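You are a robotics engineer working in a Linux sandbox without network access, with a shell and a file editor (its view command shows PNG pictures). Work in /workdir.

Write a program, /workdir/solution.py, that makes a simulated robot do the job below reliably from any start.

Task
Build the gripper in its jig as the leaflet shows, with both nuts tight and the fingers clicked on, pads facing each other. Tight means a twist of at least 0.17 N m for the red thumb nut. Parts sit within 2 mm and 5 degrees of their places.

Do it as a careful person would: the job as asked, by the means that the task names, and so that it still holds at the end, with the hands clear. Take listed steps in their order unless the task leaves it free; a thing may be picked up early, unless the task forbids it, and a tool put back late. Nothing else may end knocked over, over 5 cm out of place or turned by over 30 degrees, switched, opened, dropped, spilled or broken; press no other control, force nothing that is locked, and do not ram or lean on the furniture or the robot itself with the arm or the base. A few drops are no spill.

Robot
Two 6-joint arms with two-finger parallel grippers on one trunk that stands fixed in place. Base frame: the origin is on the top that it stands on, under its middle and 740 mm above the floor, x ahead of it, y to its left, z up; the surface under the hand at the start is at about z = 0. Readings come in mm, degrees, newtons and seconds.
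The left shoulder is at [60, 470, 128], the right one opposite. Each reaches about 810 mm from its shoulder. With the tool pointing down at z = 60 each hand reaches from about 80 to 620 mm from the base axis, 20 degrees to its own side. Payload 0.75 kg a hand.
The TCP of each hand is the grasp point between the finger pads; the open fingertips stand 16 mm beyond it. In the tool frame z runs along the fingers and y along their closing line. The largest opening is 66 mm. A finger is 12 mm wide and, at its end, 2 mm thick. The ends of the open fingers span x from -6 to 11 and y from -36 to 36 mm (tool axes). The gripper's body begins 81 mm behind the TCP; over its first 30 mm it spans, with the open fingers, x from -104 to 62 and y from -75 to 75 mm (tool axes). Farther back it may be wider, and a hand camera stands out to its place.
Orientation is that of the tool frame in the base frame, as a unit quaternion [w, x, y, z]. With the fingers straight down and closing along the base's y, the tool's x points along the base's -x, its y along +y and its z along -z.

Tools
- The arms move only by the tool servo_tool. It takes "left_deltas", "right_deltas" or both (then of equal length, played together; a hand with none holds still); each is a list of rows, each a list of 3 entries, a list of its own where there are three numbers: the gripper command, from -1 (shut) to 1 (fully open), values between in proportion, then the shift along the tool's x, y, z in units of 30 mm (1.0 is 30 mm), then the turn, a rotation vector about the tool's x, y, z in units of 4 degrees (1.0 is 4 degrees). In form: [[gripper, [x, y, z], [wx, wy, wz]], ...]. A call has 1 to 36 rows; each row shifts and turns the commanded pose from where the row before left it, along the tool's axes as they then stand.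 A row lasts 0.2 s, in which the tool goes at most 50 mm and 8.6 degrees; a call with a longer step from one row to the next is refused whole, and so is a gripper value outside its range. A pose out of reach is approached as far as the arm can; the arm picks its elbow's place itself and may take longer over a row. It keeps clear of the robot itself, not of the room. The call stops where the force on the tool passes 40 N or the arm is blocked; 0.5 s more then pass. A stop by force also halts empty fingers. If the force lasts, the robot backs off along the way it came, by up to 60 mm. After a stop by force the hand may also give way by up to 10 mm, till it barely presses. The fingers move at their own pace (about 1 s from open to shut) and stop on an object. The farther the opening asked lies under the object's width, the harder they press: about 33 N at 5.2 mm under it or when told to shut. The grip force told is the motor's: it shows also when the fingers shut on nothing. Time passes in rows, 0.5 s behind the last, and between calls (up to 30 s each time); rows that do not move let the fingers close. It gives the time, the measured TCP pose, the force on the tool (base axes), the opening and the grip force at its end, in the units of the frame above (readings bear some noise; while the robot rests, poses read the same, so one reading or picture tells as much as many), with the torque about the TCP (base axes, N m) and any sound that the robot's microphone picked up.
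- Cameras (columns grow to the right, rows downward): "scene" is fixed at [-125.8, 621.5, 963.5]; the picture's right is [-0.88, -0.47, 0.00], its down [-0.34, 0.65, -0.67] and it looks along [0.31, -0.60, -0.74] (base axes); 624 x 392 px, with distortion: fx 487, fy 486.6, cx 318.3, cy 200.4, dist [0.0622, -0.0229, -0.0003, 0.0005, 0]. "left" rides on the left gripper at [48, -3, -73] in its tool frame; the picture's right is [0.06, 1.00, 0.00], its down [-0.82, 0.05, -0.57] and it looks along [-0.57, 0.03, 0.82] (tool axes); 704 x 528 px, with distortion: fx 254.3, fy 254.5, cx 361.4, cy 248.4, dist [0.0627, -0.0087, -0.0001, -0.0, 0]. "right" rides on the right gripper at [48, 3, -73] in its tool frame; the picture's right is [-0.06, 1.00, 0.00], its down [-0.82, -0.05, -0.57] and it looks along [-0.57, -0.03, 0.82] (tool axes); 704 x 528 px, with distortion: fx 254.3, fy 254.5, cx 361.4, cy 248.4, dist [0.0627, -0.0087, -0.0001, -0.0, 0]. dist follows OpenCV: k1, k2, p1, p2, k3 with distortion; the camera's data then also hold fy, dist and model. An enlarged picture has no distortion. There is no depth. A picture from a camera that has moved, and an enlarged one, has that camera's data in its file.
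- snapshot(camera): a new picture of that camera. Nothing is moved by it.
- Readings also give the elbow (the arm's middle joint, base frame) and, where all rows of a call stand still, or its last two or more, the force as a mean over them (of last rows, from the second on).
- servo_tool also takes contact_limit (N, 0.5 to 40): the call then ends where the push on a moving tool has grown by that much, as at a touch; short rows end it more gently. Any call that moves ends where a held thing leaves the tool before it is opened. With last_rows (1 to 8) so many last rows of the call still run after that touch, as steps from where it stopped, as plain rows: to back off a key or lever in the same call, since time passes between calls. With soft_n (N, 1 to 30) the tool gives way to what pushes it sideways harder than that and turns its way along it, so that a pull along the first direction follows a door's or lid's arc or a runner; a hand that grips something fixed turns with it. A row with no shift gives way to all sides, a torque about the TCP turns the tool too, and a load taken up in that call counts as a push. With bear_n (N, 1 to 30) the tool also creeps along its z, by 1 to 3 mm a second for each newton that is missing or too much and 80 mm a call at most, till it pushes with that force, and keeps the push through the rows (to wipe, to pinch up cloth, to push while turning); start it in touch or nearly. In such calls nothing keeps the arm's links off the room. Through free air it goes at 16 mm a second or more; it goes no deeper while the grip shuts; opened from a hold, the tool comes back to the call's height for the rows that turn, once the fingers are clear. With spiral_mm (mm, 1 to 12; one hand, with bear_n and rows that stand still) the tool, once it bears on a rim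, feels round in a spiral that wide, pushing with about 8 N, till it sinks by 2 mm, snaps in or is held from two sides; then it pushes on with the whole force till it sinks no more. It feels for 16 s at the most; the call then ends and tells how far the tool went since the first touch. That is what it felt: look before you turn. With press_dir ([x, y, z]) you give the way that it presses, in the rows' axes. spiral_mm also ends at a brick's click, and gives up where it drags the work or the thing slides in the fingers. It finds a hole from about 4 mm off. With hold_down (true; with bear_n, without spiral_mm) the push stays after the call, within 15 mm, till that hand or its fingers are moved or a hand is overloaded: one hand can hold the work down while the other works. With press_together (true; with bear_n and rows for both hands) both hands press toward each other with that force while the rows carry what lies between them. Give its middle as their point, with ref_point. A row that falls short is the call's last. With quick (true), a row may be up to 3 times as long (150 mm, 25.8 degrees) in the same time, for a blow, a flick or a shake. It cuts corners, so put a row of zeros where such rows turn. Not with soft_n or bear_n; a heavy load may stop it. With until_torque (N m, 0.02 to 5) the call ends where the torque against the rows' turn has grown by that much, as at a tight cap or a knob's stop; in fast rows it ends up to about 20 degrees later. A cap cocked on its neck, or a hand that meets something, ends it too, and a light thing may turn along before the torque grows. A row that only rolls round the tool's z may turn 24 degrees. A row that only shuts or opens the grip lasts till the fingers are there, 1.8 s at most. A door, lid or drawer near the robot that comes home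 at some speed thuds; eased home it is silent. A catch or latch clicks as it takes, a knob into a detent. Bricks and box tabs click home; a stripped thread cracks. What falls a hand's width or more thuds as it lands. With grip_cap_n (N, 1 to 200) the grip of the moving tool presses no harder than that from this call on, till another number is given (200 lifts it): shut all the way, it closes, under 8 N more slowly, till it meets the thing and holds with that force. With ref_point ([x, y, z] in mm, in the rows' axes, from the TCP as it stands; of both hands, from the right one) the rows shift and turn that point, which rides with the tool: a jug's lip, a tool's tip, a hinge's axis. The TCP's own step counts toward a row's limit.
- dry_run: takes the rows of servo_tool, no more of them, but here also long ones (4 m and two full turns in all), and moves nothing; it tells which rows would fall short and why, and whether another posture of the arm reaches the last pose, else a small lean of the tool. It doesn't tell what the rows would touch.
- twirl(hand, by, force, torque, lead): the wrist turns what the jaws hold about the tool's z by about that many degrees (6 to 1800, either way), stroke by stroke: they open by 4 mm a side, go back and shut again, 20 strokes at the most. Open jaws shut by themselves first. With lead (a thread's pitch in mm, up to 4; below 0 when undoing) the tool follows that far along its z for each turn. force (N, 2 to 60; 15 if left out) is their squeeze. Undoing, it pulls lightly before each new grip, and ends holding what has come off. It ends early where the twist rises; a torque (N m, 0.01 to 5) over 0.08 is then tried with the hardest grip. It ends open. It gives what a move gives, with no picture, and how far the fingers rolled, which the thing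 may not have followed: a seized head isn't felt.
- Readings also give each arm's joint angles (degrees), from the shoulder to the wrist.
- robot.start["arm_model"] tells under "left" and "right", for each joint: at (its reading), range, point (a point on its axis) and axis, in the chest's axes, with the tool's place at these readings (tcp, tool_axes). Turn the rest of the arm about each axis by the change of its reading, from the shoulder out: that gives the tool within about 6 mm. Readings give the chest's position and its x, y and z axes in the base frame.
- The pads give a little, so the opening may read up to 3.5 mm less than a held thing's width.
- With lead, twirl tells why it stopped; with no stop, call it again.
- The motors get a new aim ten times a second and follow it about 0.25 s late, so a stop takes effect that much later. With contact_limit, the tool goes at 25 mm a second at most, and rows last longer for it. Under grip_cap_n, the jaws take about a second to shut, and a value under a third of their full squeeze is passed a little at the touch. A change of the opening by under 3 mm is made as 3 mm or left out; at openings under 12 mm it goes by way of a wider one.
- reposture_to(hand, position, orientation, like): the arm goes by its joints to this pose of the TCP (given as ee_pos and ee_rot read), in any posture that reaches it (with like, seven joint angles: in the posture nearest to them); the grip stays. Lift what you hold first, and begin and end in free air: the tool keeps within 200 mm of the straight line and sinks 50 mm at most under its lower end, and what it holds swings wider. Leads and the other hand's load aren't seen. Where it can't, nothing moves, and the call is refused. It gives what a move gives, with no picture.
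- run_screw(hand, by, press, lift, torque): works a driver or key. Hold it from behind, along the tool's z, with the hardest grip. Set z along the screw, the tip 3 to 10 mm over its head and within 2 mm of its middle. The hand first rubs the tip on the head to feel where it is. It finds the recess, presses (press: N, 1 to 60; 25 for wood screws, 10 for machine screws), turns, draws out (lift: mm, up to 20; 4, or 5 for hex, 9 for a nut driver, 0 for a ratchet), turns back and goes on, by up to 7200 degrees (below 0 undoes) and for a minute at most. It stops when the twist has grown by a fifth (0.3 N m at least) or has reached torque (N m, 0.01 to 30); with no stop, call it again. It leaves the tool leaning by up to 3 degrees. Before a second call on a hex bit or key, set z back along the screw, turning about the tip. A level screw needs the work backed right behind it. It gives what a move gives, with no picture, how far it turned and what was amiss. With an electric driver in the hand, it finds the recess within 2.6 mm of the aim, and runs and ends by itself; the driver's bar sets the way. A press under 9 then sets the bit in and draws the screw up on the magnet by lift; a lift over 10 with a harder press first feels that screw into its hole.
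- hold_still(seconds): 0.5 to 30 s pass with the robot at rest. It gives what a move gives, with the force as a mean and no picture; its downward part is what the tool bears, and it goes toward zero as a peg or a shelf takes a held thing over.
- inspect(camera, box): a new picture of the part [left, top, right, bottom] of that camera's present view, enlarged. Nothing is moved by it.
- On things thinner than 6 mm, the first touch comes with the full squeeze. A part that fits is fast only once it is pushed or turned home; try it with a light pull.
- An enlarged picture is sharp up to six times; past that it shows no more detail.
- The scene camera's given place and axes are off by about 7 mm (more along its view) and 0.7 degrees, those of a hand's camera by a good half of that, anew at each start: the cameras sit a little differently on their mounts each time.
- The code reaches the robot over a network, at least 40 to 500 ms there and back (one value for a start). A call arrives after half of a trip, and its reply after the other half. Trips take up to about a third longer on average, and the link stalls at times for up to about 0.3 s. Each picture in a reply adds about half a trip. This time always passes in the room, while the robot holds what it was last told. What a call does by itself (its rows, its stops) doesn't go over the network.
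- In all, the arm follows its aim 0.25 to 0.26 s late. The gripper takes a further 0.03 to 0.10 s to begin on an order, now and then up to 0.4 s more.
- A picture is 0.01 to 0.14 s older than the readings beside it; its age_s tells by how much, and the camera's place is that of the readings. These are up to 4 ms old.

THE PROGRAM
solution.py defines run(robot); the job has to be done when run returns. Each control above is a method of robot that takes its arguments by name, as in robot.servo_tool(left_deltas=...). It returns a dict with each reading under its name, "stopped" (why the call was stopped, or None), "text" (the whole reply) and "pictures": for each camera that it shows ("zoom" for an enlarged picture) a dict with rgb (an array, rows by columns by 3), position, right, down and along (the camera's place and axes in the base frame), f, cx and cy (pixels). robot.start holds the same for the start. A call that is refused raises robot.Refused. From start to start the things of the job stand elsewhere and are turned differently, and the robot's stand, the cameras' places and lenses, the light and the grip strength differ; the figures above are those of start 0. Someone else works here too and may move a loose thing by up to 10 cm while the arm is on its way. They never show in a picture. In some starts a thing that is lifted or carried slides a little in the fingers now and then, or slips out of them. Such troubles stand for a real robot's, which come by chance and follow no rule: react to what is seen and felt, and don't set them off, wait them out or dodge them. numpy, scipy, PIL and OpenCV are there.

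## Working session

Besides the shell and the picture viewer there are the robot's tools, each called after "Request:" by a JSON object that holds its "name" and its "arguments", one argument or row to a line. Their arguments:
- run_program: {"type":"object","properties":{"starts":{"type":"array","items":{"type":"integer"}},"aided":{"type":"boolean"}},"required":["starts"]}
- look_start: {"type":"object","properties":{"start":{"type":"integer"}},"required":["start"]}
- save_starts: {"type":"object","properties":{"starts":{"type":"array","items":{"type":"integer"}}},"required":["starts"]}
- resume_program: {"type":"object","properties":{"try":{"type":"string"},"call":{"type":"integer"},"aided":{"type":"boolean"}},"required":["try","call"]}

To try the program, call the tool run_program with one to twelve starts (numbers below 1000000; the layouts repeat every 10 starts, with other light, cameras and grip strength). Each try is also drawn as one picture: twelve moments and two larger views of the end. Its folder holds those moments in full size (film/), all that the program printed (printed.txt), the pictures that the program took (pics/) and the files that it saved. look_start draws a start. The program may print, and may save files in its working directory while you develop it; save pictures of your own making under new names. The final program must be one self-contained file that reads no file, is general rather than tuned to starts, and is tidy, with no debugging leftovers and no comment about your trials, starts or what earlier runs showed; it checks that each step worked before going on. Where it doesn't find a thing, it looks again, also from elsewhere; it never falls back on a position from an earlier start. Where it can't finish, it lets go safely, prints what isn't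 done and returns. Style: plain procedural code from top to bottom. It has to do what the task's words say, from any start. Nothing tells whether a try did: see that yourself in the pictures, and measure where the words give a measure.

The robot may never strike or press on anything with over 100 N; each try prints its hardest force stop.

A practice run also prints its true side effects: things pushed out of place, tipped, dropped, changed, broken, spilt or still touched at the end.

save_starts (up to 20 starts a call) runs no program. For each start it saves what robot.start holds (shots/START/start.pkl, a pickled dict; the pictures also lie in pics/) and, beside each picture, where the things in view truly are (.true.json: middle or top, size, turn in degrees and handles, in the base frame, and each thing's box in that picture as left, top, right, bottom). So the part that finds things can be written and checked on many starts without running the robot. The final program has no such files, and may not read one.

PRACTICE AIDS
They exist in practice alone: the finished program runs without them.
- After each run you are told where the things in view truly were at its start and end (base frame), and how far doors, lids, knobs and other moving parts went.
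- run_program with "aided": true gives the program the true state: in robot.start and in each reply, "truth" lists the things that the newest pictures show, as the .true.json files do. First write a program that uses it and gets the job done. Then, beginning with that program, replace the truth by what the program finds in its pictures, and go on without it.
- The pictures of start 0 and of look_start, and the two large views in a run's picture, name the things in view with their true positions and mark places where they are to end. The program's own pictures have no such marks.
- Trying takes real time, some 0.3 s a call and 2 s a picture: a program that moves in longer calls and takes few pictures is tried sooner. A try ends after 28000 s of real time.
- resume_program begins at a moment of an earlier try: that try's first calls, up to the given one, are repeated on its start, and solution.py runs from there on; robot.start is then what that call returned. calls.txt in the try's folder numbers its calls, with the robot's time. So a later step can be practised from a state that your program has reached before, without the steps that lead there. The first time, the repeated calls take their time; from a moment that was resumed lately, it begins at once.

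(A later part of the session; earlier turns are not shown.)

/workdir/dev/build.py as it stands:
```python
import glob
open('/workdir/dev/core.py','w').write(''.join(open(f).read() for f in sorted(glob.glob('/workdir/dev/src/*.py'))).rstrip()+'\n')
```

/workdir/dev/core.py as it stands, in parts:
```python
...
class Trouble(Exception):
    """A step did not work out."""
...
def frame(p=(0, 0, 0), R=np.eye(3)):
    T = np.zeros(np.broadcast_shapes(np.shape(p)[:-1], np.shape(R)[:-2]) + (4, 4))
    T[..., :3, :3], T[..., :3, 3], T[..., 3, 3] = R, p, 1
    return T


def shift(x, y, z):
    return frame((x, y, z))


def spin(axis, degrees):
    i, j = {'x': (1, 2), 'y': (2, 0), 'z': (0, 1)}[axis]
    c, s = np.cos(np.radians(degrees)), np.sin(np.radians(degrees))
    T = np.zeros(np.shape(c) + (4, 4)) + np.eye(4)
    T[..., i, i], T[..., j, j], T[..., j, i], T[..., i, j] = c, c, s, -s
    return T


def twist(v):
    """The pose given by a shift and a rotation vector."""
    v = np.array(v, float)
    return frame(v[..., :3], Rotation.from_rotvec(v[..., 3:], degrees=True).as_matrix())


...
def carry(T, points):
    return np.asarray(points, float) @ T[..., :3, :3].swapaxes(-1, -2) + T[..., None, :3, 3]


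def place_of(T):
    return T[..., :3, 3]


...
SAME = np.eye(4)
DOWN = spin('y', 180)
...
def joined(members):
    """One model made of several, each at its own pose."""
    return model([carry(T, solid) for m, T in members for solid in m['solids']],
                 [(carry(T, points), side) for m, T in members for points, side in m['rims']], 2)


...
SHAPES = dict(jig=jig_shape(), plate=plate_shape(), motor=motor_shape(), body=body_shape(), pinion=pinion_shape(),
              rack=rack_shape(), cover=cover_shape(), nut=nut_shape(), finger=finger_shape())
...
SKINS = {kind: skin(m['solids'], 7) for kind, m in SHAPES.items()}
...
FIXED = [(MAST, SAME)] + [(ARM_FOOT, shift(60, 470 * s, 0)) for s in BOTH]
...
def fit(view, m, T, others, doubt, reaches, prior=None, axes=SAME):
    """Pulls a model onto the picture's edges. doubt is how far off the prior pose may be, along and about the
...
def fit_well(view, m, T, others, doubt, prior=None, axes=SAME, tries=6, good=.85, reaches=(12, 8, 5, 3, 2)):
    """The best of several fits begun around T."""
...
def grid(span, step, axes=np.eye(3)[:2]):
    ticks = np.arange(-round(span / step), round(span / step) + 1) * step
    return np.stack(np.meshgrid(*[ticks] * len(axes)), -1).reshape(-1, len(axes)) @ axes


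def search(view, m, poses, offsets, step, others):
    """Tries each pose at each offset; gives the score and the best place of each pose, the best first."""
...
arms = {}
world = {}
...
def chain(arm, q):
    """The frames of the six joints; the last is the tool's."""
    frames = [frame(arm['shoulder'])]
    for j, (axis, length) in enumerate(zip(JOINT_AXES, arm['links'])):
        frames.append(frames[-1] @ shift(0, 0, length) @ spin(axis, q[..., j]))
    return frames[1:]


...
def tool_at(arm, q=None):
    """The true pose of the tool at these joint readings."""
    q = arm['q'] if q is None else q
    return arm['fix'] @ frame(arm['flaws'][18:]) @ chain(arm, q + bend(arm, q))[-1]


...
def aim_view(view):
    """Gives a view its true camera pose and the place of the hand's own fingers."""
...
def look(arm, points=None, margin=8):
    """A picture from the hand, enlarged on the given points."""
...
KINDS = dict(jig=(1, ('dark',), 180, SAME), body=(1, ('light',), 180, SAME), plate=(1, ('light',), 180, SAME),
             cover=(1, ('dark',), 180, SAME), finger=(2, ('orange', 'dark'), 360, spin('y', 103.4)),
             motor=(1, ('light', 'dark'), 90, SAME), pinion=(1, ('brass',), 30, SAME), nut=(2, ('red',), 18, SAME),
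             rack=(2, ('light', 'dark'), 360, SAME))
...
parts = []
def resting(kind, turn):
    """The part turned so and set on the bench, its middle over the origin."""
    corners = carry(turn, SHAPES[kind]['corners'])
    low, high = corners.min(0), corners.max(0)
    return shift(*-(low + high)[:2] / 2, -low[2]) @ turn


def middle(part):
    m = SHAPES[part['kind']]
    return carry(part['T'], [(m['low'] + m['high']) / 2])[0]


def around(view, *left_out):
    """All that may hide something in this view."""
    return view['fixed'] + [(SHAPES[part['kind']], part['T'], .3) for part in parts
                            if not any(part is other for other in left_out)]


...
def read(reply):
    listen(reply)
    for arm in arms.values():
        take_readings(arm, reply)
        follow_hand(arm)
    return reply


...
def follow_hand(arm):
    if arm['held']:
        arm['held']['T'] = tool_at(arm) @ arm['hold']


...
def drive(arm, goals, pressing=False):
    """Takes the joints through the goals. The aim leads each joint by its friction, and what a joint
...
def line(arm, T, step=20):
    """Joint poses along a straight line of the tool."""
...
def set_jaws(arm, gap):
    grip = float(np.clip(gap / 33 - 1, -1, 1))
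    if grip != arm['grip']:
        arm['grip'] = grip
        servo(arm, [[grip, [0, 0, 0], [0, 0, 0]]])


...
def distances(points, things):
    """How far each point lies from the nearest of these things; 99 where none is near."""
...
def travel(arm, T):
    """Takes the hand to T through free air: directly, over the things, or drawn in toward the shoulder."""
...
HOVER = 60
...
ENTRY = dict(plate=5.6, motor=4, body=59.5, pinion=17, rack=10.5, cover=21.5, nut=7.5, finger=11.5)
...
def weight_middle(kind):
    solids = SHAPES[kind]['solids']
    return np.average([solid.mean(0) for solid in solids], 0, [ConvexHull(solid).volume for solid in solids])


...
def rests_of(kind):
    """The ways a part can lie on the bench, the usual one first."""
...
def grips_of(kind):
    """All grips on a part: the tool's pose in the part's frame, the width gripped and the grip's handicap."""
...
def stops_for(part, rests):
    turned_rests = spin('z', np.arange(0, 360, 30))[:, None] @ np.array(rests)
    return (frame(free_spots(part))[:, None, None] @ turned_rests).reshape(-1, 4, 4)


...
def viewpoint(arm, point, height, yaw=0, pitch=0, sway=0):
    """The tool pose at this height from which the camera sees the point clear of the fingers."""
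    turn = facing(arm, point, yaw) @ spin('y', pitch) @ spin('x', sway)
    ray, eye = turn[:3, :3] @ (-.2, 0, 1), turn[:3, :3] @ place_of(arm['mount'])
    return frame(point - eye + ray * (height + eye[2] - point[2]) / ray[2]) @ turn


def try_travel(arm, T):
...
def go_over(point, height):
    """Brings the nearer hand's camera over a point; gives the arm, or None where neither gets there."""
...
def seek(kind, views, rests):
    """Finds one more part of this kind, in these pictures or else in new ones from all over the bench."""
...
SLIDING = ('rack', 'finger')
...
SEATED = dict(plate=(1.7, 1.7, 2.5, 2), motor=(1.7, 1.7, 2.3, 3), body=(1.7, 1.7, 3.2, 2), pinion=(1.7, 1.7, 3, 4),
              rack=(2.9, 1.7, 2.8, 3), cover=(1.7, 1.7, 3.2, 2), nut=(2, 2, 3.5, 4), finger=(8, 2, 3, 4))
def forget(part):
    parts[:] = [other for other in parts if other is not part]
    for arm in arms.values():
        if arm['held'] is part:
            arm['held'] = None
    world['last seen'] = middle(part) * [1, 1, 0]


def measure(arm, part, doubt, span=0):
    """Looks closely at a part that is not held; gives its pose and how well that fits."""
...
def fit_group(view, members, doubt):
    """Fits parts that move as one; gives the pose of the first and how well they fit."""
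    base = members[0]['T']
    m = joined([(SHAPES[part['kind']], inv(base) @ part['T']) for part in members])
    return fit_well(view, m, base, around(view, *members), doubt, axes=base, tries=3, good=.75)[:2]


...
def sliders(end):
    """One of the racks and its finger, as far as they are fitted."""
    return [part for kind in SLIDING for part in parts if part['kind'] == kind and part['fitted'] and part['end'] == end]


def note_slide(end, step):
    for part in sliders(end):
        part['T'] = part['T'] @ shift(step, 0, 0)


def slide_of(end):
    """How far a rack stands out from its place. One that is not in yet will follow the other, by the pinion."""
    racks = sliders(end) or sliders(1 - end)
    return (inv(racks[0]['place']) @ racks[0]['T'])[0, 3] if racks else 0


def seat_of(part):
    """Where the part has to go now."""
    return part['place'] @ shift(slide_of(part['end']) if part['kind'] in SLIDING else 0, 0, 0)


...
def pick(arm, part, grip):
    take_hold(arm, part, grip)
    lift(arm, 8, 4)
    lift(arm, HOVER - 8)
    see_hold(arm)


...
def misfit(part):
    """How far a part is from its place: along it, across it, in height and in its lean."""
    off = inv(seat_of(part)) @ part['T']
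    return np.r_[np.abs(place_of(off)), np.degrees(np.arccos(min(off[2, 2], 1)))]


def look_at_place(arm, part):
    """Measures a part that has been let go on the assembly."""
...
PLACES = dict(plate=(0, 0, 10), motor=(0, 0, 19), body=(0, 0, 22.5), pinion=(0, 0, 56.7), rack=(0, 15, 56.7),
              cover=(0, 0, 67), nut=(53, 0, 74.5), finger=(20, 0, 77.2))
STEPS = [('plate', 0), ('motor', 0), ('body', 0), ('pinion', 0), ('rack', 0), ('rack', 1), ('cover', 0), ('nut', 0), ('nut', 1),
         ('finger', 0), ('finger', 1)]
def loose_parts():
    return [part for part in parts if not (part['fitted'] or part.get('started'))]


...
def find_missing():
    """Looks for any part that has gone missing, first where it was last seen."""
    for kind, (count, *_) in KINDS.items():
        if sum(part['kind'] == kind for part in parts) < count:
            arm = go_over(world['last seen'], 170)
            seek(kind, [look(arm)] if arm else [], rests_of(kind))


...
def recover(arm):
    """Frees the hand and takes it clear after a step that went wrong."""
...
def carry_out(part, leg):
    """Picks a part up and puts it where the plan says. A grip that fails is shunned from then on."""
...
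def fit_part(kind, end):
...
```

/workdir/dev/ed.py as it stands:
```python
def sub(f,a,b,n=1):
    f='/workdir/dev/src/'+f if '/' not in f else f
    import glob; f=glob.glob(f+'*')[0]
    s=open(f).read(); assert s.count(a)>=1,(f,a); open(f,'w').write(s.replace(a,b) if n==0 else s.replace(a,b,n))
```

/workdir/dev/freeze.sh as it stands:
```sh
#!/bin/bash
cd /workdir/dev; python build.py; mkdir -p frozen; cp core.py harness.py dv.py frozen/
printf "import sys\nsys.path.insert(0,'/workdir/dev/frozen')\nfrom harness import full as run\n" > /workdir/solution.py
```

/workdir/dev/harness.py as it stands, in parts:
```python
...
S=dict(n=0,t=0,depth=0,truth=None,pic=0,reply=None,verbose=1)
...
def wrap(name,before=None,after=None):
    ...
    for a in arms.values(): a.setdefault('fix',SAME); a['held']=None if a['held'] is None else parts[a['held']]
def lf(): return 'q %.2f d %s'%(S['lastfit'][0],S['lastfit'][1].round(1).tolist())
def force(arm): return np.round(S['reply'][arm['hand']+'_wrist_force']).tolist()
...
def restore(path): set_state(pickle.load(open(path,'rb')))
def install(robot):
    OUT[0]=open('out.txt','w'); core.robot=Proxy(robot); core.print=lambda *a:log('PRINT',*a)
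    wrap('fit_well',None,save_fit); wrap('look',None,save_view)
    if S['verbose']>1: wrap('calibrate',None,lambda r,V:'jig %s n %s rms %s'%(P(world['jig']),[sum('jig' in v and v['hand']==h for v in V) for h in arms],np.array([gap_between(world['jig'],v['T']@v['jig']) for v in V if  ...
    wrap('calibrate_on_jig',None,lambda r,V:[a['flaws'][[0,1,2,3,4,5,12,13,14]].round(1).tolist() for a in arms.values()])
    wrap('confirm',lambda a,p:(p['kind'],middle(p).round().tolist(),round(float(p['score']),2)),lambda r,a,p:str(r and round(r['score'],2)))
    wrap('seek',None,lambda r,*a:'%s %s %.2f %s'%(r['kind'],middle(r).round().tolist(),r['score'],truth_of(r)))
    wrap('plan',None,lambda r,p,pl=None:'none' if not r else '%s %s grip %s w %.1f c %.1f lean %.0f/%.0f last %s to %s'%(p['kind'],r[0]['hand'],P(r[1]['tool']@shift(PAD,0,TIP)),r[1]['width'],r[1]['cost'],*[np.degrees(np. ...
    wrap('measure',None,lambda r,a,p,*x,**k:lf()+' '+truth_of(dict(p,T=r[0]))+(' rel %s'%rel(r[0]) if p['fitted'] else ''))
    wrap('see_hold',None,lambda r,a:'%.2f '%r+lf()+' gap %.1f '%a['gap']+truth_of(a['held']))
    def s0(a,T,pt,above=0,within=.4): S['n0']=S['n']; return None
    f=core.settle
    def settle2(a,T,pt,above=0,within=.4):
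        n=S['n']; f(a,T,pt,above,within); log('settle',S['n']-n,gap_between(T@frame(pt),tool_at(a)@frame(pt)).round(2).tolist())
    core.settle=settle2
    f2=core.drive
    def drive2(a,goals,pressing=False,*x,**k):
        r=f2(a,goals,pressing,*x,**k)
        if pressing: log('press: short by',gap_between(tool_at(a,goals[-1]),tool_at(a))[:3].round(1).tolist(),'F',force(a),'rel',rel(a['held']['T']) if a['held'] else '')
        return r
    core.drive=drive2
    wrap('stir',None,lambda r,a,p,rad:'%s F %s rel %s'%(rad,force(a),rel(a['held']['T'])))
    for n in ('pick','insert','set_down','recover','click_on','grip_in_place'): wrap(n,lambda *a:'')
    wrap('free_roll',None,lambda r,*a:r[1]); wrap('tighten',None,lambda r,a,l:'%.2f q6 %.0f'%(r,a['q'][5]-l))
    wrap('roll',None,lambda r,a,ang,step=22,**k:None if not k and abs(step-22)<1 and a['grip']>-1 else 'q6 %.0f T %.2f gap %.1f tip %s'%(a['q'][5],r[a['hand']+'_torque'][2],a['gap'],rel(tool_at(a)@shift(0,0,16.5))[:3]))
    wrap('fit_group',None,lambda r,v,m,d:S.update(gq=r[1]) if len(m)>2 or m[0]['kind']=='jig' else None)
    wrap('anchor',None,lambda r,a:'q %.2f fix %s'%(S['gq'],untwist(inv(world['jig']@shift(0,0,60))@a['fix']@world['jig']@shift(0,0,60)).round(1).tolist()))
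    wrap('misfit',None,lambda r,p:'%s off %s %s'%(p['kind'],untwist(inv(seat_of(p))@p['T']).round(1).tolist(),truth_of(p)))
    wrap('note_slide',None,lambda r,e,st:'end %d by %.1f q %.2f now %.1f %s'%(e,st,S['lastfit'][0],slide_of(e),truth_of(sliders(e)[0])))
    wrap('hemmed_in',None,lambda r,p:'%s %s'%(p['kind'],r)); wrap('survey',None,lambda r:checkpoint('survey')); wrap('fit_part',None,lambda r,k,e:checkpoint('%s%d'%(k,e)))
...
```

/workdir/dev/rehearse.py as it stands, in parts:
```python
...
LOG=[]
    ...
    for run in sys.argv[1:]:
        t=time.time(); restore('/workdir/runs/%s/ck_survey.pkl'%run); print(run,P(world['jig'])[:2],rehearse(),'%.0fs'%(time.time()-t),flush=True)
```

```bash
cd /workdir/dev; cp -r src src_ctx6; cat > e1.py <<'E'
from ed import sub
# ---- grips with any closing axis
sub('h_', '''# Where each kind can be gripped: the closing line's turn from the part's y, the width there, the middles of the
# gripped faces, how far beyond them the fingertips may end, and a handicap.
HOLDS = dict(
    plate=[(0, 48, [(x, 0, 6) for x in (0, -18, 18, -34, 34)], (-1, 1.5, 4), 0),
           (90, 5.8, [(-53, 0, 50), (53, 0, 50)], (6,), 8)],
    motor=[(0, 35, [(0, 0, 24), (-9, 0, 24), (9, 0, 24)], (3, 12), 0)],
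    body=[(0, 48, [(x, 0, 34) for x in (0, -18, 18, -36, 36)], (2, 14), 0)],
    pinion=[(0, 13.4, [(0, 0, 15)], (2, 2.9), 0)],
    rack=[(0, 7, [(20, 1.5, 16)], (1, 3.5), 0), (90, 14, [(20, 1.5, 16)], (1, 3.5), 1),
          (0, 9.7, [(-18.8, .15, 5), (0, .15, 5)], (1, 3), 5)],
    cover=[(0, 48, [(x, 0, 4) for x in (0, -18, 18, -36, 36)], (-1, .8, 2.6), 0)],
    nut=[(0, 22, [(0, 0, 10)], (3, 7), 0)],
    finger=[(0, 18, [(-2.5, 0, 22), (-2.5, 0, 28), (-2, 0, 33)], (0, 4), 0), (0, 32.5, [(0, 7.25, 8)], (-2, 2, 6), 1),
            (90, 18, [(0, 16, 8)], (2, 6), 2)])
''', '''CLOSING = dict(x=spin('z', 90), y=SAME, z=spin('x', 90))
# Where each kind can be gripped: along which of its axes the jaws close, the width there, the middles of the
# gripped faces, how far beyond them the fingertips may end, and a handicap.
HOLDS = dict(
    plate=[('y', 48, [(x, 0, 6) for x in (0, -18, 18, -34, 34)], (-1, 1.5, 4), 0),
           ('x', 5.8, [(-53, 0, 50), (53, 0, 50)], (6,), 8)],
    motor=[('y', 35, [(0, 0, 24), (-9, 0, 24), (9, 0, 24)], (3, 12), 0)],
    body=[('y', 48, [(x, 0, 34) for x in (0, -18, 18, -36, 36)], (2, 14), 0), ('z', 44.5, [(0, 18, 22.25)], (3,), 5)],
    pinion=[('y', 13.4, [(0, 0, 15)], (2, 2.9), 0), ('y', 27.2, [(0, 0, 4.2)], (1, 4), 6)],
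    rack=[('y', 7, [(20, 1.5, 16)], (1, 3.5), 0), ('x', 14, [(20, 1.5, 16)], (1, 3.5), 1),
          ('y', 9.7, [(-18.8, .15, 5), (0, .15, 5)], (1, 3), 5), ('x', 14, [(20, 1.5, 17.5)], (-1, 0, 1), 6),
          ('x', 52.8, [(.6, 2, 5.5)], (-1.5, -.5, .5), 6)],
    cover=[('y', 48, [(x, 0, 4) for x in (0, -18, 18, -36, 36)], (-1, .8, 2.6), 0)],
    nut=[('y', 22, [(0, 0, 10)], (3, 7), 0)],
    finger=[('y', 18, [(-2.5, 0, 22), (-2.5, 0, 28), (-2, 0, 33)], (0, 4), 0), ('y', 32.5, [(0, 7.25, 8)], (-2, 2, 6), 1),
            ('x', 18, [(0, 16, 8), (0, 0, 8)], (2, 6), 2)])
''')
sub('h_', "for turn, width, middles, depths, handicap in HOLDS[kind]:", "for axis, width, middles, depths, handicap in HOLDS[kind]:")
sub('h_', "tool = frame(spot) @ spin('z', turn) @ spin('y', tilt)", "tool = frame(spot) @ CLOSING[axis] @ spin('y', tilt)")
sub('h_', '''def rests_of(kind):
    """The ways a part can lie on the bench, the usual one first."""''', '''def rests_of(kind, steadiness=.08):
    """The ways a part can lie on the bench, the usual one first."""''')
sub('h_', "equations[:, 2].max() > .04 * height", "equations[:, 2].max() > steadiness * height")
sub('h_', "if steady and height < 35 and all(", "if steady and all(")
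sub('h_', '''def plan(part, place=None):
    """The first leg of the easiest way to bring a part to its place, by way of the bench where one grip won't do.
    With no place given, any roomy spot will do. Gives the arm, the grip, the part's pose as that grip counts it,
    where to put it, and whether that is its place; or None where there is no way."""''',
'''def tipped(part, angle):
    """The part on the bench, turned by this much toward upright."""
    R = part['T'][:3, :3]
    axis = np.cross(R[:, 2], (0, 0, 1)) if R[2, 2] ** 2 < .99 else R[:, 1]
    turn = axis / norm(axis) * min(angle, lean_of(part['T']))
    return resting(part['kind'], twist([0, 0, 0, *turn]) @ frame(R=R))


def plan(part, place=None, rest=None):
    """The first leg of the easiest way to bring a part to its place, by way of the bench where one grip won't do.
    With no place given, any roomy spot will do, to lie there in the given rest or in any. Gives the arm, the grip,
    the part's pose as that grip counts it, where to put it, and whether that is its place; or None."""''')
sub('h_', '''    rests = [resting(kind, SAME), resting(kind, frame(R=part['T'][:3, :3]))]
    for extra in ([], rests_of(kind)):
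        stops = stops_for(part, (rests[:1] if part['T'][2, 2] > .99 else rests) + extra)
''', '''    plain = [resting(kind, SAME)] + [resting(kind, frame(R=part['T'][:3, :3]))] * (lean_of(part['T']) > 8)
    for rests in (plain, plain + rests_of(kind, .2)) if rest is None else ([rest],):
        stops = stops_for(part, rests)
''')
sub('h_', "    lean = np.degrees(np.arccos(-tools[..., 2, 2].clip(-1, 1)))\n", "    lean = 180 - lean_of(tools)\n")
sub('a_', '''def raised(T, height):''', '''def lean_of(T):
    return np.degrees(np.arccos(T[..., 2, 2].clip(-1, 1)))


def raised(T, height):''')
sub('j_handle', "np.degrees(np.arccos(min(off[2, 2], 1)))]", "lean_of(off)]")
sub('h_', "* (lean_of(part['T']) > 8)", "* int(lean_of(part['T']) > 8)")
E
python e1.py; python build.py; cat > t30.py <<'E'
from harness import *
for k in list(KINDS)[1:]:
    t=time.time()
    print(k,len(grips_of(k)),[int(round(lean_of(r))) for r in rests_of(k)],[int(round(lean_of(r))) for r in rests_of(k,.2)],'%.1fs'%(time.time()-t))
E
OPENBLAS_NUM_THREADS=1 python t30.py
```

```text
body 516 [0, 90, 90, 180] [0, 90, 90, 180] 0.8s
plate 790 [0, 99, 90, 110] [0] 1.5s
cover 812 [0, 90, 180] [0, 180] 1.2s
finger 581 [103, 89, 90, 0, 109] [103, 89, 90, 0, 109] 0.8s
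motor 360 [0, 90] [0, 90] 0.7s
pinion 88 [0, 123, 180] [0, 122, 180] 0.9s
nut 120 [0, 90, 53, 180] [0, 180] 0.2s
rack 606 [0, 152, 99, 90, 90] [0, 99, 90] 1.9s
```

```bash
cd /workdir/dev; cat > e2.py <<'E'
from ed import sub
sub('h_', "steadiness=.08", "steadiness=.04")
sub('h_', "max() > steadiness * height", "max() / height > max(steadiness, height / 400)")
# ---- finding
sub('f_', '''    period = KINDS[kind][2] if rest[2, 2] ** 2 > .99 else 360
    turns = np.arange(0, period, 10) if period <= 30 else np.add.outer(np.arange(0, period, 180), (-16, -8, 0, 8, 16))
    span = 30 if norm(m['high'] - m['low']) > 100 else 16
''', '''    period = KINDS[kind][2] if rest[2, 2] ** 2 > .99 else 360
    large = np.ptp(carry(rest, m['corners'])[:, 0]) > 100
    turns = np.add.outer(np.arange(0, period, 180), (-16, -8, 0, 8, 16)) if large else np.arange(0, period, 10)
    span = 30 if large else 16
''')
sub('i_', '''def go_over(point, height):
    """Brings the nearer hand's camera over a point; gives the arm, or None where neither gets there."""
    for arm in sorted(arms.values(), key=lambda arm: norm(arm['shoulder'] - point)):
        for up, pitch, yaw in itertools.product((0, 60), (0, 20), (0, 45, -45, 90, -90)):
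            if not arm['held'] and try_travel(arm, viewpoint(arm, point, height + up, yaw, pitch)):
                set_jaws(arm, 66)
                return arm
''', '''def hover_over(point, height, most):
    """Brings the nearer hand's camera over a point, in one way after another; gives the arm each time."""
    nearest = sorted(arms.values(), key=lambda arm: norm(arm['shoulder'] - point))
    for arm, up, pitch, yaw in itertools.product(nearest, (0, 60), (0, 20), (0, 45, -45, 90, -90)):
        if most and try_travel(arm, viewpoint(arm, point, height + up, yaw, pitch)):
            set_jaws(arm, 66)
            most -= 1
            yield arm
''')
sub('i_', "                arm = go_over(middle(part), 110 if len(checked) % 2 else 140)\n", "                arm = next(hover_over(middle(part), 110 if len(checked) % 2 else 140, 1), None)\n")
sub('i_', '''            if part:
                parts.append(part)
''', '''            if part:
                if kind == 'cover' and part['T'][2, 2] < -.5:  # it is the same either way up
                    part['T'] = part['T'] @ shift(0, 0, 7.5) @ DOWN
                parts.append(part)
''')
sub('k_', '''            arm = go_over(world['last seen'], 170)
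            seek(kind, [look(arm)] if arm else [], rests_of(kind))
''', '''            seek(kind, [look(arm) for arm in hover_over(world['last seen'], 170, 2)], rests_of(kind))
''')
sub('k_', '''            recover(arm)
        find_missing()
''', '''            recover(arm)
    find_missing()
''')
sub('k_', '''    """Takes a part one leg on toward its place. Where there is no way, a loose neighbour is moved aside."""
    if leg := plan(part, place):
        return carry_out(part, leg)
    ends = np.array([middle(part), place_of(world['jig'])])
    for other in sorted(loose_parts(), key=lambda other: norm(middle(other) - ends, axis=1).min()):
        if other is not part and not other.get('moved') and (leg := plan(other)):
''', '''    """Takes a part one leg on toward its place. Where there is no way, it is tipped toward upright and left to
    settle, or a loose neighbour is moved aside."""
    if leg := plan(part, place):
        return carry_out(part, leg)
    for angle in (90, 78, 66) if lean_of(part['T']) > 45 else ():
        if leg := plan(part, rest=tipped(part, angle)):
            carry_out(part, leg)
            return forget(part)
    ends = np.array([middle(part), place_of(world['jig'])])
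    for other in sorted(loose_parts(), key=lambda other: norm(middle(other) - ends, axis=1).min()):
        near = norm(middle(other) - ends, axis=1).min() < 170
        if near and other is not part and not other.get('moved') and (leg := plan(other)):
''')
# ---- racks
sub('j_handle', '''def fit_group(view, members, doubt):
    """Fits parts that move as one; gives the pose of the first and how well they fit."""
    base = members[0]['T']
    m = joined([(SHAPES[part['kind']], inv(base) @ part['T']) for part in members])
    return fit_well(view, m, base, around(view, *members), doubt, axes=base, tries=3, good=.75)[:2]


def anchor(arm):
    """Corrects the arm's pose, so that the assembly shows in its picture where it is known to be,
    and measures how far the racks have slid."""
    members = [part for part in parts if part['fitted']]
    arm['fix'] = SAME
    view = look(arm, np.vstack([carry(part['T'], SHAPES[part['kind']]['corners']) for part in members]))
    T, quality = fit_group(view, members, (1.2, 1.2, 1, .3, .3, .5))
    if quality > .55:
        arm['fix'] = world['jig'] @ inv(T)
        follow_hand(arm)
        aim_view(view)
        for group in filter(None, map(sliders, (0, 1))):
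            T, quality = fit_group(view, group, (2, .3, .3, .1, .1, .1))
            if quality > .55:
                note_slide(group[0]['end'], (inv(group[0]['T']) @ T)[0, 3])
''', '''def look_at_group(arm, members, margin):
    """A picture of parts that move as one, their model in the frame of the first, and all that may hide them."""
    base = members[0]['T']
    m = joined([(SHAPES[part['kind']], inv(base) @ part['T']) for part in members])
    view = look(arm, carry(base, m['corners']), margin)
    return view, m, base, around(view, *members)


def anchor(arm):
    """Corrects the arm's pose, so that the assembly shows in its picture where it is known to be."""
    arm['fix'] = SAME
    view, m, base, others = look_at_group(arm, [part for part in parts if part['fitted']], 8)
    T, quality, _ = fit_well(view, m, base, others, (1.2, 1.2, 1, .3, .3, .5), axes=base, tries=3, good=.75)
    if quality > .55:
        arm['fix'] = base @ inv(T)
        follow_hand(arm)


def see_slide(arm, end):
    """Measures how far one rack has slid; tells whether the picture left no doubt."""
    view, m, base, others = look_at_group(arm, sliders(end), 14)
    fits = [fit(view, m, base @ shift(step, 0, 0), others, (.7, .3, .4, .1, .1, .1), (3, 2), axes=base) for step in range(-10, 11)]
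    steps, scores = np.array([((inv(base) @ T)[0, 3], quality) for T, quality, _ in fits]).T
    step = steps[scores.argmax()]
    sure = scores.max() > max(.6, scores[np.abs(steps - step) > 1.5].max() + .1)
    if sure:
        note_slide(end, step)
    return sure


def see_racks():
    """Measures the racks from over the assembly, from several sides if need be."""
    unsure = [end for end in (0, 1) if sliders(end)]
    for arm in hover_over(place_of(world['jig']) + [0, 0, 80], 180, 4) if unsure else ():
        anchor(arm)
        unsure = [end for end in unsure if not see_slide(arm, end)]
        if not unsure:
            return
''')
sub('j_handle', '''def bring_over(arm, place):
    """Carries the held part to just over the entry of its place."""
    travel(arm, raised(place @ inv(arm['hold']), ENTRY[arm['held']['kind']] + 20))
''', '''def standing_off(arm, place, height):
    """The tool pose that holds the part this high over the entry of its place, and well off the camera mast."""
    kind, away = arm['held']['kind'], place_of(place) * [1, 1, 0]
    pose = raised(place, ENTRY[kind] + height)
    room = distances(carry(pose, SKINS[kind]), FIXED).min()
    return frame(away / norm(away) * max(0, 10 - room)) @ pose @ inv(arm['hold'])


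def bring_over(arm, place):
    """Carries the held part to just over the entry of its place."""
    travel(arm, standing_off(arm, place, 20))
''')
sub('j_handle', "    drive(arm, line(arm, raised(entry @ inv(arm['hold']), 5), 8))\n", "    drive(arm, line(arm, standing_off(arm, place, 5), 8))\n")
sub('j_handle', '''def look_at_place(arm, part):
    """Measures a part that has been let go on the assembly."""
    set_jaws(arm, 66)
    anchor(arm)
    part['T'], quality = measure(arm, part, (1.5, 1.5, 1.5, 1.5, 1.5, 2))
    if quality < .55:
        forget(part)
        raise Trouble(f'the {part["kind"]} is not seen in its place')


def check_seat(arm, part):
    """Looks at a part that has been let go; it counts as fitted if it sits in its place."""
    look_at_place(arm, part)
    if (misfit(part) > SEATED[part['kind']]).any():
        raise Trouble(f'the {part["kind"]} does not sit right')
    slide = (inv(seat_of(part)) @ part['T'])[0, 3]
    part.update(T=seat_of(part), fitted=True)
    if part['kind'] in SLIDING:
        note_slide(part['end'], slide)
''', '''def sits_within(arm, part, limits):
    """Measures a part that has been let go on the assembly, from several sides if need be; tells whether it is
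    this near to its place."""
    set_jaws(arm, 66)
    m, left_at, best = SHAPES[part['kind']], part['T'], .55
    for arm in itertools.chain([arm], hover_over(middle(part), 180, 2)):
        anchor(arm)
        view = look(arm, carry(left_at, m['corners']), 12)
        others = around(view, part)
        starts = [left_at] + [T for _, T in search(view, m, [seat_of(part)], grid(7, 1), 1, others)]
        T, quality, _ = max((fit_well(view, m, T, others, (1.5, 1.5, 1.5, 1.5, 1.5, 2)) for T in starts), key=lambda result: result[1])
        if quality > max(.55, best - .08):
            part['T'], best = T, max(best, quality)
            if (misfit(part) < limits).all():
                return True
    if best == .55:
        forget(part)
    return False


def check_seat(arm, part):
    """A part that has been let go counts as fitted if it is seen to sit in its place."""
    if not sits_within(arm, part, SEATED[part['kind']]):
        raise Trouble(f'the {part["kind"]} does not sit right')
    slide = (inv(seat_of(part)) @ part['T'])[0, 3]
    part.update(T=seat_of(part), fitted=True)
    if part['kind'] in SLIDING:
        note_slide(part['end'], slide)
        see_racks()
    if part['kind'] == 'rack' and abs(slide_of(0) - slide_of(1)) > 3.1:
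        part['fitted'] = False
        raise Trouble('the racks are a tooth apart')
''')
sub('j_handle', "rack=(2.9, 1.7, 2.8, 3), cover=(1.7, 1.7, 3.2, 2), nut=(2, 2, 3.5, 4), finger=(8, 2, 3, 4))", "rack=(9, 1.7, 2.8, 3), cover=(1.7, 1.7, 3.2, 2), nut=(2, 2, 3.5, 4), finger=(9, 2.5, 3.5, 5))")
sub('j_nuts', '''    look_at_place(arm, nut)
    if (misfit(nut) > (3, 3, 13, 9)).any():
        nut['started'] = None
        raise Trouble('the nut is not on its stud')
    set_jaws(arm, 31)
''', '''    if not sits_within(arm, nut, (3, 3, 13, 9)):
        nut['started'] = None
        raise Trouble('the nut is not on its stud')
    if norm(place_of(tool_at(arm)) - place_of(tool)) > HOVER:
        travel(arm, raised(tool, HOVER - 15))
        anchor(arm)
    set_jaws(arm, 31)
''')
E
python e2.py; grep -n "go_over\|look_at_place\|fit_group" src/*.py *.py | grep -v "^core.py\|^e[0-9]\|^t[0-9]"
```

```text
harness.py:103:    wrap('fit_group',None,lambda r,v,m,d:S.update(gq=r[1]) if len(m)>2 or m[0]['kind']=='jig' else None)
```

```bash
cd /workdir/dev; cat > e3.py <<'E'
from ed import sub
sub('j_handle', '''        note_slide(part['end'], slide)
        see_racks()
    if part['kind'] == 'rack' and abs(slide_of(0) - slide_of(1)) > 3.1:
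        part['fitted'] = False
        raise Trouble('the racks are a tooth apart')
''', '''        note_slide(part['end'], slide)
    if part['kind'] == 'rack' and part['end'] == 1:
        see_racks()
        if abs(slide_of(0) - slide_of(1)) > 3.1:
            part['fitted'] = False
            raise Trouble('the racks are a tooth apart')
''')
sub('k_', '''    grip[arm['hand']] = grip.get(arm['hand'], 0) + 1
    pick(arm, part, grip)
''', '''    if is_place and part['kind'] in SLIDING:
        see_racks()
    grip[arm['hand']] = grip.get(arm['hand'], 0) + 1
    pick(arm, part, grip)
''')
sub('j_ofingers', '''    for _ in range(6):
        end = max(''', '''    for _ in range(6):
        see_racks()
        end = max(''')
E
python e3.py; python - <<'E'
import re
s=open('/workdir/dev/harness.py').read()
s=s.replace("""    wrap('fit_group',None,lambda r,v,m,d:S.update(gq=r[1]) if len(m)>2 or m[0]['kind']=='jig' else None)\n""","""    wrap('see_slide',None,lambda r,a,e:None if r else 'end %d UNSURE'%e)\n""")
s=s.replace("S['gq']","S['lastfit'][0]")
s=s.replace("wrap('plan',None,lambda r,p,pl=None:","wrap('plan',None,lambda r,p,pl=None,rest=None:")
s=s.replace("'end %d by %.1f q %.2f now %.1f %s'%(e,st,S['lastfit'][0],slide_of(e)","'end %d by %.1f now %.1f %s'%(e,st,slide_of(e)")
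s=s.replace("'%s off %s %s'%(p['kind'],","'%s q %.2f off %s %s'%(p['kind'],S['lastfit'][0],")
open('/workdir/dev/harness.py','w').write(s)
E
python build.py; cat > t31.py <<'E'
"""offline: can each rest of each kind be brought to its place?"""
from rehearse import *
import rehearse as RH
def settle_rest(kind,T):
    c=SHAPES[kind]['corners']-weight_middle(kind); d=-T[2,:3].copy()
    for _ in range(3000):
        p=c[(c@d).argmax()]; g=p-(p@d)*d; d=d-.004*g/max(norm(g),1e-9); d/=norm(d)
    return frame(place_of(T)*[1,1,0])@resting(kind,frame(R=Rotation.align_vectors([0,0,-1],d)[0].as_matrix()@np.eye(3)))
def forget2(part):
    mid=middle(part); R=settle_rest(part['kind'],part['T']); part['T']=frame((*mid[:2],0))@resting(part['kind'],frame(R=R[:3,:3])); LOG.append('falls to %.0f'%lean_of(part['T']))
core.forget=forget2; core.find_missing=lambda:None
run=sys.argv[1]; rng=np.random.default_rng(int(sys.argv[2]))
for kind in sys.argv[3:] or list(KINDS)[1:]:
    for r in rests_of(kind)[1:]:
        if kind=='cover' and r[2,2]<-.5: continue
        restore('/workdir/runs/%s/ck_survey.pkl'%run); i=STEPS.index((kind,0))
        for k,e in STEPS[:i]:
            p=[p for p in loose_parts() if p['kind']==k][0]; p.update(T=world['jig']@spin('z',180*e)@shift(*PLACES[k]),fitted=True,end=e); p['place']=p['T']
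        p=[p for p in loose_parts() if p['kind']==kind][0]
        for q in loose_parts():
            if q is not p and q['kind']==kind: forget(q)
        p['T']=frame((*middle(p)[:2],0))@spin('z',rng.uniform(0,360))@r
        LOG.clear(); t=time.time()
        try: core.fit_part(kind,0)
        except Trouble as e: LOG.append('FAIL %s'%e)
        print(kind,'%.0f'%lean_of(r),'; '.join(LOG)[:420],'%.0fs'%(time.time()-t),flush=True)
E
export OPENBLAS_NUM_THREADS=1; timeout 560 python t31.py 034_start20 0 > /tmp/a.txt 2>&1 & timeout 560 python t31.py 034_start22 1 > /tmp/b.txt 2>&1; wait; cat /tmp/a.txt; echo; cat /tmp/b.txt
```

```text
body 90 body r w48 x1 c1 lean54/36 room21/11 2s
body 90 body> r w44 x-2 c8 lean48/42 room37/64; body l w48 x8 c0 lean54/36 room64/11 5s
body 180 body> r w48 x-1 c0 lean48/42 room10/17; body l w48 x8 c0 lean54/36 room64/11 6s
plate 90 plate l w6 x53 c13 lean42/48 room64/38 3s
plate 110 plate> l w6 x-53 c13 lean2/2 room64/64; plate l w6 x-53 c13 lean50/60 room64/38 4s
cover 90 nut> r w22 x-2 c2 lean12/12 room14/33; finger> r w18 x2 c1 lean7/7 room40/24; finger> l w18 x2 c1 lean5/5 room19/64; FAIL no way to move the cover 43s
finger 89 finger> l w18 x-6 c1 lean7/7 room17/64; finger> l w18 x-5 c1 lean41/48 room64/64; finger l w18 x-2 c1 lean0/0 room64/22 19s
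finger 90 finger> l w18 x-0 c3 lean6/6 room14/64; finger> l w18 x-0 c3 lean42/48 room64/64; finger l w18 x-2 c1 lean0/0 room64/22 10s
finger 0 finger l w18 x-2 c1 lean12/12 room26/20 2s
finger 109 finger> r w18 x0 c3 lean49/41 room3/64; falls to 0; finger r w18 x-2 c1 lean0/0 room64/22 8s
motor 90 motor l w35 x-9 c0 lean42/48 room25/8 2s
pinion 90 pinion> l w27 x-3 c11 lean30/36 room2/64; falls to 0; pinion l w13 x0 c2 lean0/0 room64/6 19s
pinion 123 nut> r w22 x-2 c2 lean12/12 room14/52; finger> l w18 x2 c1 lean5/5 room19/64; FAIL no way to move the pinion 25s
pinion 180 nut> r w22 x-2 c2 lean12/12 room14/52; finger> l w18 x2 c1 lean5/5 room19/64; FAIL no way to move the pinion 52s
nut 90 nut> l w22 x-3 c2 lean11/11 room17/64; nut> l w22 x0 c2 lean43/48 room64/64; nut l w22 x4 c2 lean0/0 room64/7 14s
nut 53 nut> r w22 x-0 c2 lean9/48 room3/62; nut r w22 x-4 c2 lean0/0 room64/7 19s
nut 180 finger> l w18 x2 c1 lean5/5 room19/64; FAIL no way to move the nut 5s
rack 152 rack> l w7 x17 c1 lean44/46 room43/64; falls to 0; rack l w14 x20 c4 lean0/0 room64/5 8s
rack 99 rack> l w14 x20 c10 lean39/60 room14/64; rack l w7 x20 c2 lean0/0 room64/5 4s
rack 90 rack> l w14 x20 c11 lean30/60 room38/64; rack l w7 x20 c2 lean0/0 room64/5 3s
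rack 90 rack> l w7 x21 c2 lean42/48 room64/64; rack l w7 x20 c2 lean0/0 room64/5 5s

body 90 body> l w48 x10 c0 lean42/48 room64/64; body l w48 x-35 c3 lean24/24 room64/9 19s
body 90 body> l w44 x-2 c8 lean36/54 room43/32; body> l w48 x10 c0 lean42/48 room64/35; body l w48 x-35 c3 lean24/24 room64/9 38s
body 180 body> l w48 x-1 c0 lean36/54 room64/50; body> r w48 x10 c0 lean42/48 room62/54; body r w48 x-35 c3 lean24/24 room64/7 41s
plate 90 plate l w6 x53 c13 lean42/48 room18/31 2s
plate 110 plate r w6 x-53 c13 lean50/60 room9/28 1s
cover 90 nut> l w22 x-3 c2 lean0/0 room42/46; finger> l w32 x6 c2 lean5/5 room22/64; nut> l w22 x4 c2 lean0/0 room64/52; FAIL no way to move the cover 35s
finger 89 finger> r w18 x-2 c1 lean53/36 room64/64; finger r w18 x-2 c1 lean0/0 room64/16 8s
finger 90 finger> r w18 x-0 c3 lean42/48 room64/64; finger r w18 x-2 c1 lean0/0 room64/16 5s
finger 0 finger r w18 x-2 c1 lean0/0 room64/16 2s
finger 109 finger> r w18 x0 c3 lean37/53 room64/64; falls to 0; finger r w18 x-2 c1 lean0/0 room64/16 6s
motor 90 motor> r w35 x-3 c0 lean6/6 room26/40; motor r w35 x2 c0 lean42/48 room44/15 14s
pinion 90 pinion> r w27 x-1 c10 lean42/36 room14/64; falls to 0; pinion r w13 x0 c2 lean0/0 room64/6 25s
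pinion 123 pinion> r w27 x-4 c9 lean39/51 room16/41; falls to 0; pinion r w13 x0 c2 lean0/0 room64/6 5s
pinion 180 pinion> r w27 x-3 c9 lean48/42 room28/64; falls to 90; pinion> r w27 x-2 c10 lean54/24 room31/64; falls to 0; pinion r w13 x0 c2 lean0/0 room64/6 24s
nut 90 nut> l w22 x-3 c2 lean11/11 room55/64; nut> l w22 x0 c2 lean43/48 room24/40; nut l w22 x-4 c2 lean0/0 room49/7 22s
nut 53 nut> l w22 x-2 c2 lean30/24 room30/64; nut l w22 x-4 c2 lean0/0 room64/7 12s
nut 180 finger> l w18 x1 c1 lean5/5 room9/64; FAIL no way to move the nut 8s
rack 152 rack> r w10 x-2 c8 lean8/58 room10/64; falls to 90; rack> r w7 x17 c1 lean42/48 room26/64; rack r w7 x20 c2 lean12/12 room64/4 28s
rack 99 rack> r w53 x1 c8 lean9/9 room30/64; rack> r w14 x20 c10 lean39/60 room64/64; rack r w7 x20 c2 lean12/12 room64/4 16s
rack 90 rack> r w14 x20 c11 lean30/60 room14/64; rack r w7 x20 c2 lean12/12 room38/4 6s
rack 90 rack> r w7 x23 c1 lean6/6 room14/64; rack> r w7 x21 c2 lean42/48 room64/64; rack r w7 x20 c2 lean12/12 room64/4 14s
```

```bash
cd /workdir/dev; cat > e4.py <<'E'
from ed import sub
sub('h_', "('y', 27.2, [(0, 0, 4.2)], (1, 4), 6)]", "('y', 27.2, [(0, 0, 4.2)], (1, 2.5, 4, 6), 6)]")
sub('h_', "nut=[('y', 22, [(0, 0, 10)], (3, 7), 0)],", "nut=[('y', 22, [(0, 0, 10)], (3, 7), 0), ('y', 22, [(-3, 0, 8.5), (0, 0, 8.5), (3, 0, 8.5)], (1, 3), 6)],")
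E
python e4.py; python build.py; export OPENBLAS_NUM_THREADS=1; timeout 560 python t31.py 034_start20 0 nut pinion > /tmp/a.txt 2>&1 & timeout 560 python t31.py 034_start22 1 nut pinion > /tmp/b.txt 2>&1; wait; cat /tmp/a.txt; echo; cat /tmp/b.txt
```

```text
nut 90 nut> r w22 x-3 c2 lean11/11 room7/64; nut> r w22 x0 c2 lean43/48 room64/62; nut r w22 x-4 c2 lean0/0 room64/7 20s
nut 53 nut> r w22 x-1 c2 lean10/10 room4/64; nut> r w22 x-2 c2 lean30/24 room64/64; nut r w22 x-4 c2 lean0/0 room64/7 42s
nut 180 nut> l w22 x-2 c8 lean36/54 room3/64; falls to 90; nut> l w22 x0 c2 lean43/48 room64/64; nut l w22 x4 c2 lean0/0 room64/7 14s
pinion 90 pinion> l w27 x-2 c9 lean30/36 room4/64; falls to 0; pinion l w13 x0 c2 lean0/0 room64/6 43s
pinion 123 nut> r w22 x-2 c2 lean12/12 room14/52; finger> l w18 x2 c1 lean5/5 room19/64; FAIL no way to move the pinion 42s
pinion 180 pinion> l w27 x-1 c10 lean12/54 room3/64; falls to 123; pinion> l w27 x-4 c9 lean27/51 room64/64; falls to 0; pinion l w13 x0 c2 lean0/0 room64/6 46s

nut 90 nut> l w22 x-3 c2 lean11/11 room39/64; nut> l w22 x0 c2 lean43/48 room64/40; nut l w22 x-4 c2 lean0/0 room49/7 26s
nut 53 nut> l w22 x-5 c2 lean22/36 room47/64; nut l w22 x-4 c2 lean0/0 room64/7 12s
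nut 180 nut> l w22 x-2 c8 lean36/54 room58/36; falls to 90; nut> l w22 x-7 c1 lean11/11 room33/64; nut> l w22 x-0 c2 lean43/48 room21/40; nut l w22 x-4 c2 lean0/0 room49/7 28s
pinion 90 pinion> r w27 x-2 c9 lean30/48 room30/57; falls to 0; pinion r w13 x0 c2 lean0/0 room64/6 53s
pinion 123 pinion> r w27 x-4 c9 lean39/51 room18/39; falls to 0; pinion r w13 x0 c2 lean0/0 room64/6 8s
pinion 180 pinion> r w27 x-3 c9 lean48/42 room24/51; falls to 90; pinion> r w27 x-2 c9 lean30/48 room31/42; falls to 0; pinion r w13 x0 c2 lean0/0 room64/6 55s
```

```bash
cd /workdir/dev; cat > e5.py <<'E'
from ed import sub
sub('h_', "('y', 27.2, [(0, 0, 4.2)], (1, 2.5, 4, 6), 6)]", "('notch', 26.4, [(0, 0, 4.2)], (1, 2.5, 4, 6), 6)]")
sub('h_', "z=spin('x', 90))", "z=spin('x', 90), notch=spin('z', 15))")
E
python e5.py; python build.py; export OPENBLAS_NUM_THREADS=1; timeout 560 python t31.py 034_start20 0 nut pinion > /tmp/a.txt 2>&1 & timeout 560 python t31.py 034_start22 1 pinion > /tmp/b.txt 2>&1; wait; grep pinion /tmp/a.txt; echo; cat /tmp/b.txt; python t30.py
```

```text
pinion 90 nut> r w22 x-2 c2 lean12/12 room14/52; finger> l w18 x2 c1 lean5/5 room19/64; FAIL no way to move the pinion 206s
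pinion 123 pinion> l w26 x-2 c9 lean20/53 room1/64; falls to 0; pinion l w13 x0 c2 lean12/12 room64/7 18s
pinion 180 pinion> r w26 x-0 c9 lean12/54 room1/23; falls to 123; pinion> l w26 x-4 c8 lean41/52 room5/64; falls to 0; pinion l w13 x0 c2 lean0/0 room64/6 60s

pinion 90 pinion> r w26 x-1 c9 lean33/48 room14/43; falls to 0; pinion r w13 x0 c2 lean0/0 room64/6 61s
pinion 123 pinion> r w26 x-4 c8 lean41/52 room19/47; falls to 0; pinion r w13 x0 c2 lean0/0 room64/6 7s
pinion 180 pinion> r w26 x-3 c8 lean36/55 room28/51; falls to 90; pinion> r w26 x-1 c8 lean55/25 room15/64; falls to 0; pinion r w13 x0 c2 lean0/0 room64/6 65s
body 516 [0, 90, 90, 180] [0, 90, 90, 180] 0.8s
plate 790 [0, 90, 110] [0] 1.6s
cover 812 [0, 90, 180] [0, 180] 1.3s
finger 581 [103, 89, 90, 0, 109] [103, 89, 90, 0, 109] 0.8s
motor 360 [0, 90] [0, 90] 0.7s
pinion 248 [0, 90, 123, 180] [0, 122, 180] 1.4s
nut 442 [0, 90, 53, 180] [0, 180] 0.6s
rack 606 [0, 152, 99, 90, 90] [0, 99, 90] 1.8s
```

```bash
cd /workdir/dev; ./freeze.sh; python -m pyflakes core.py 2>&1 | head
```

```text
python3.13: No module named pyflakes
```

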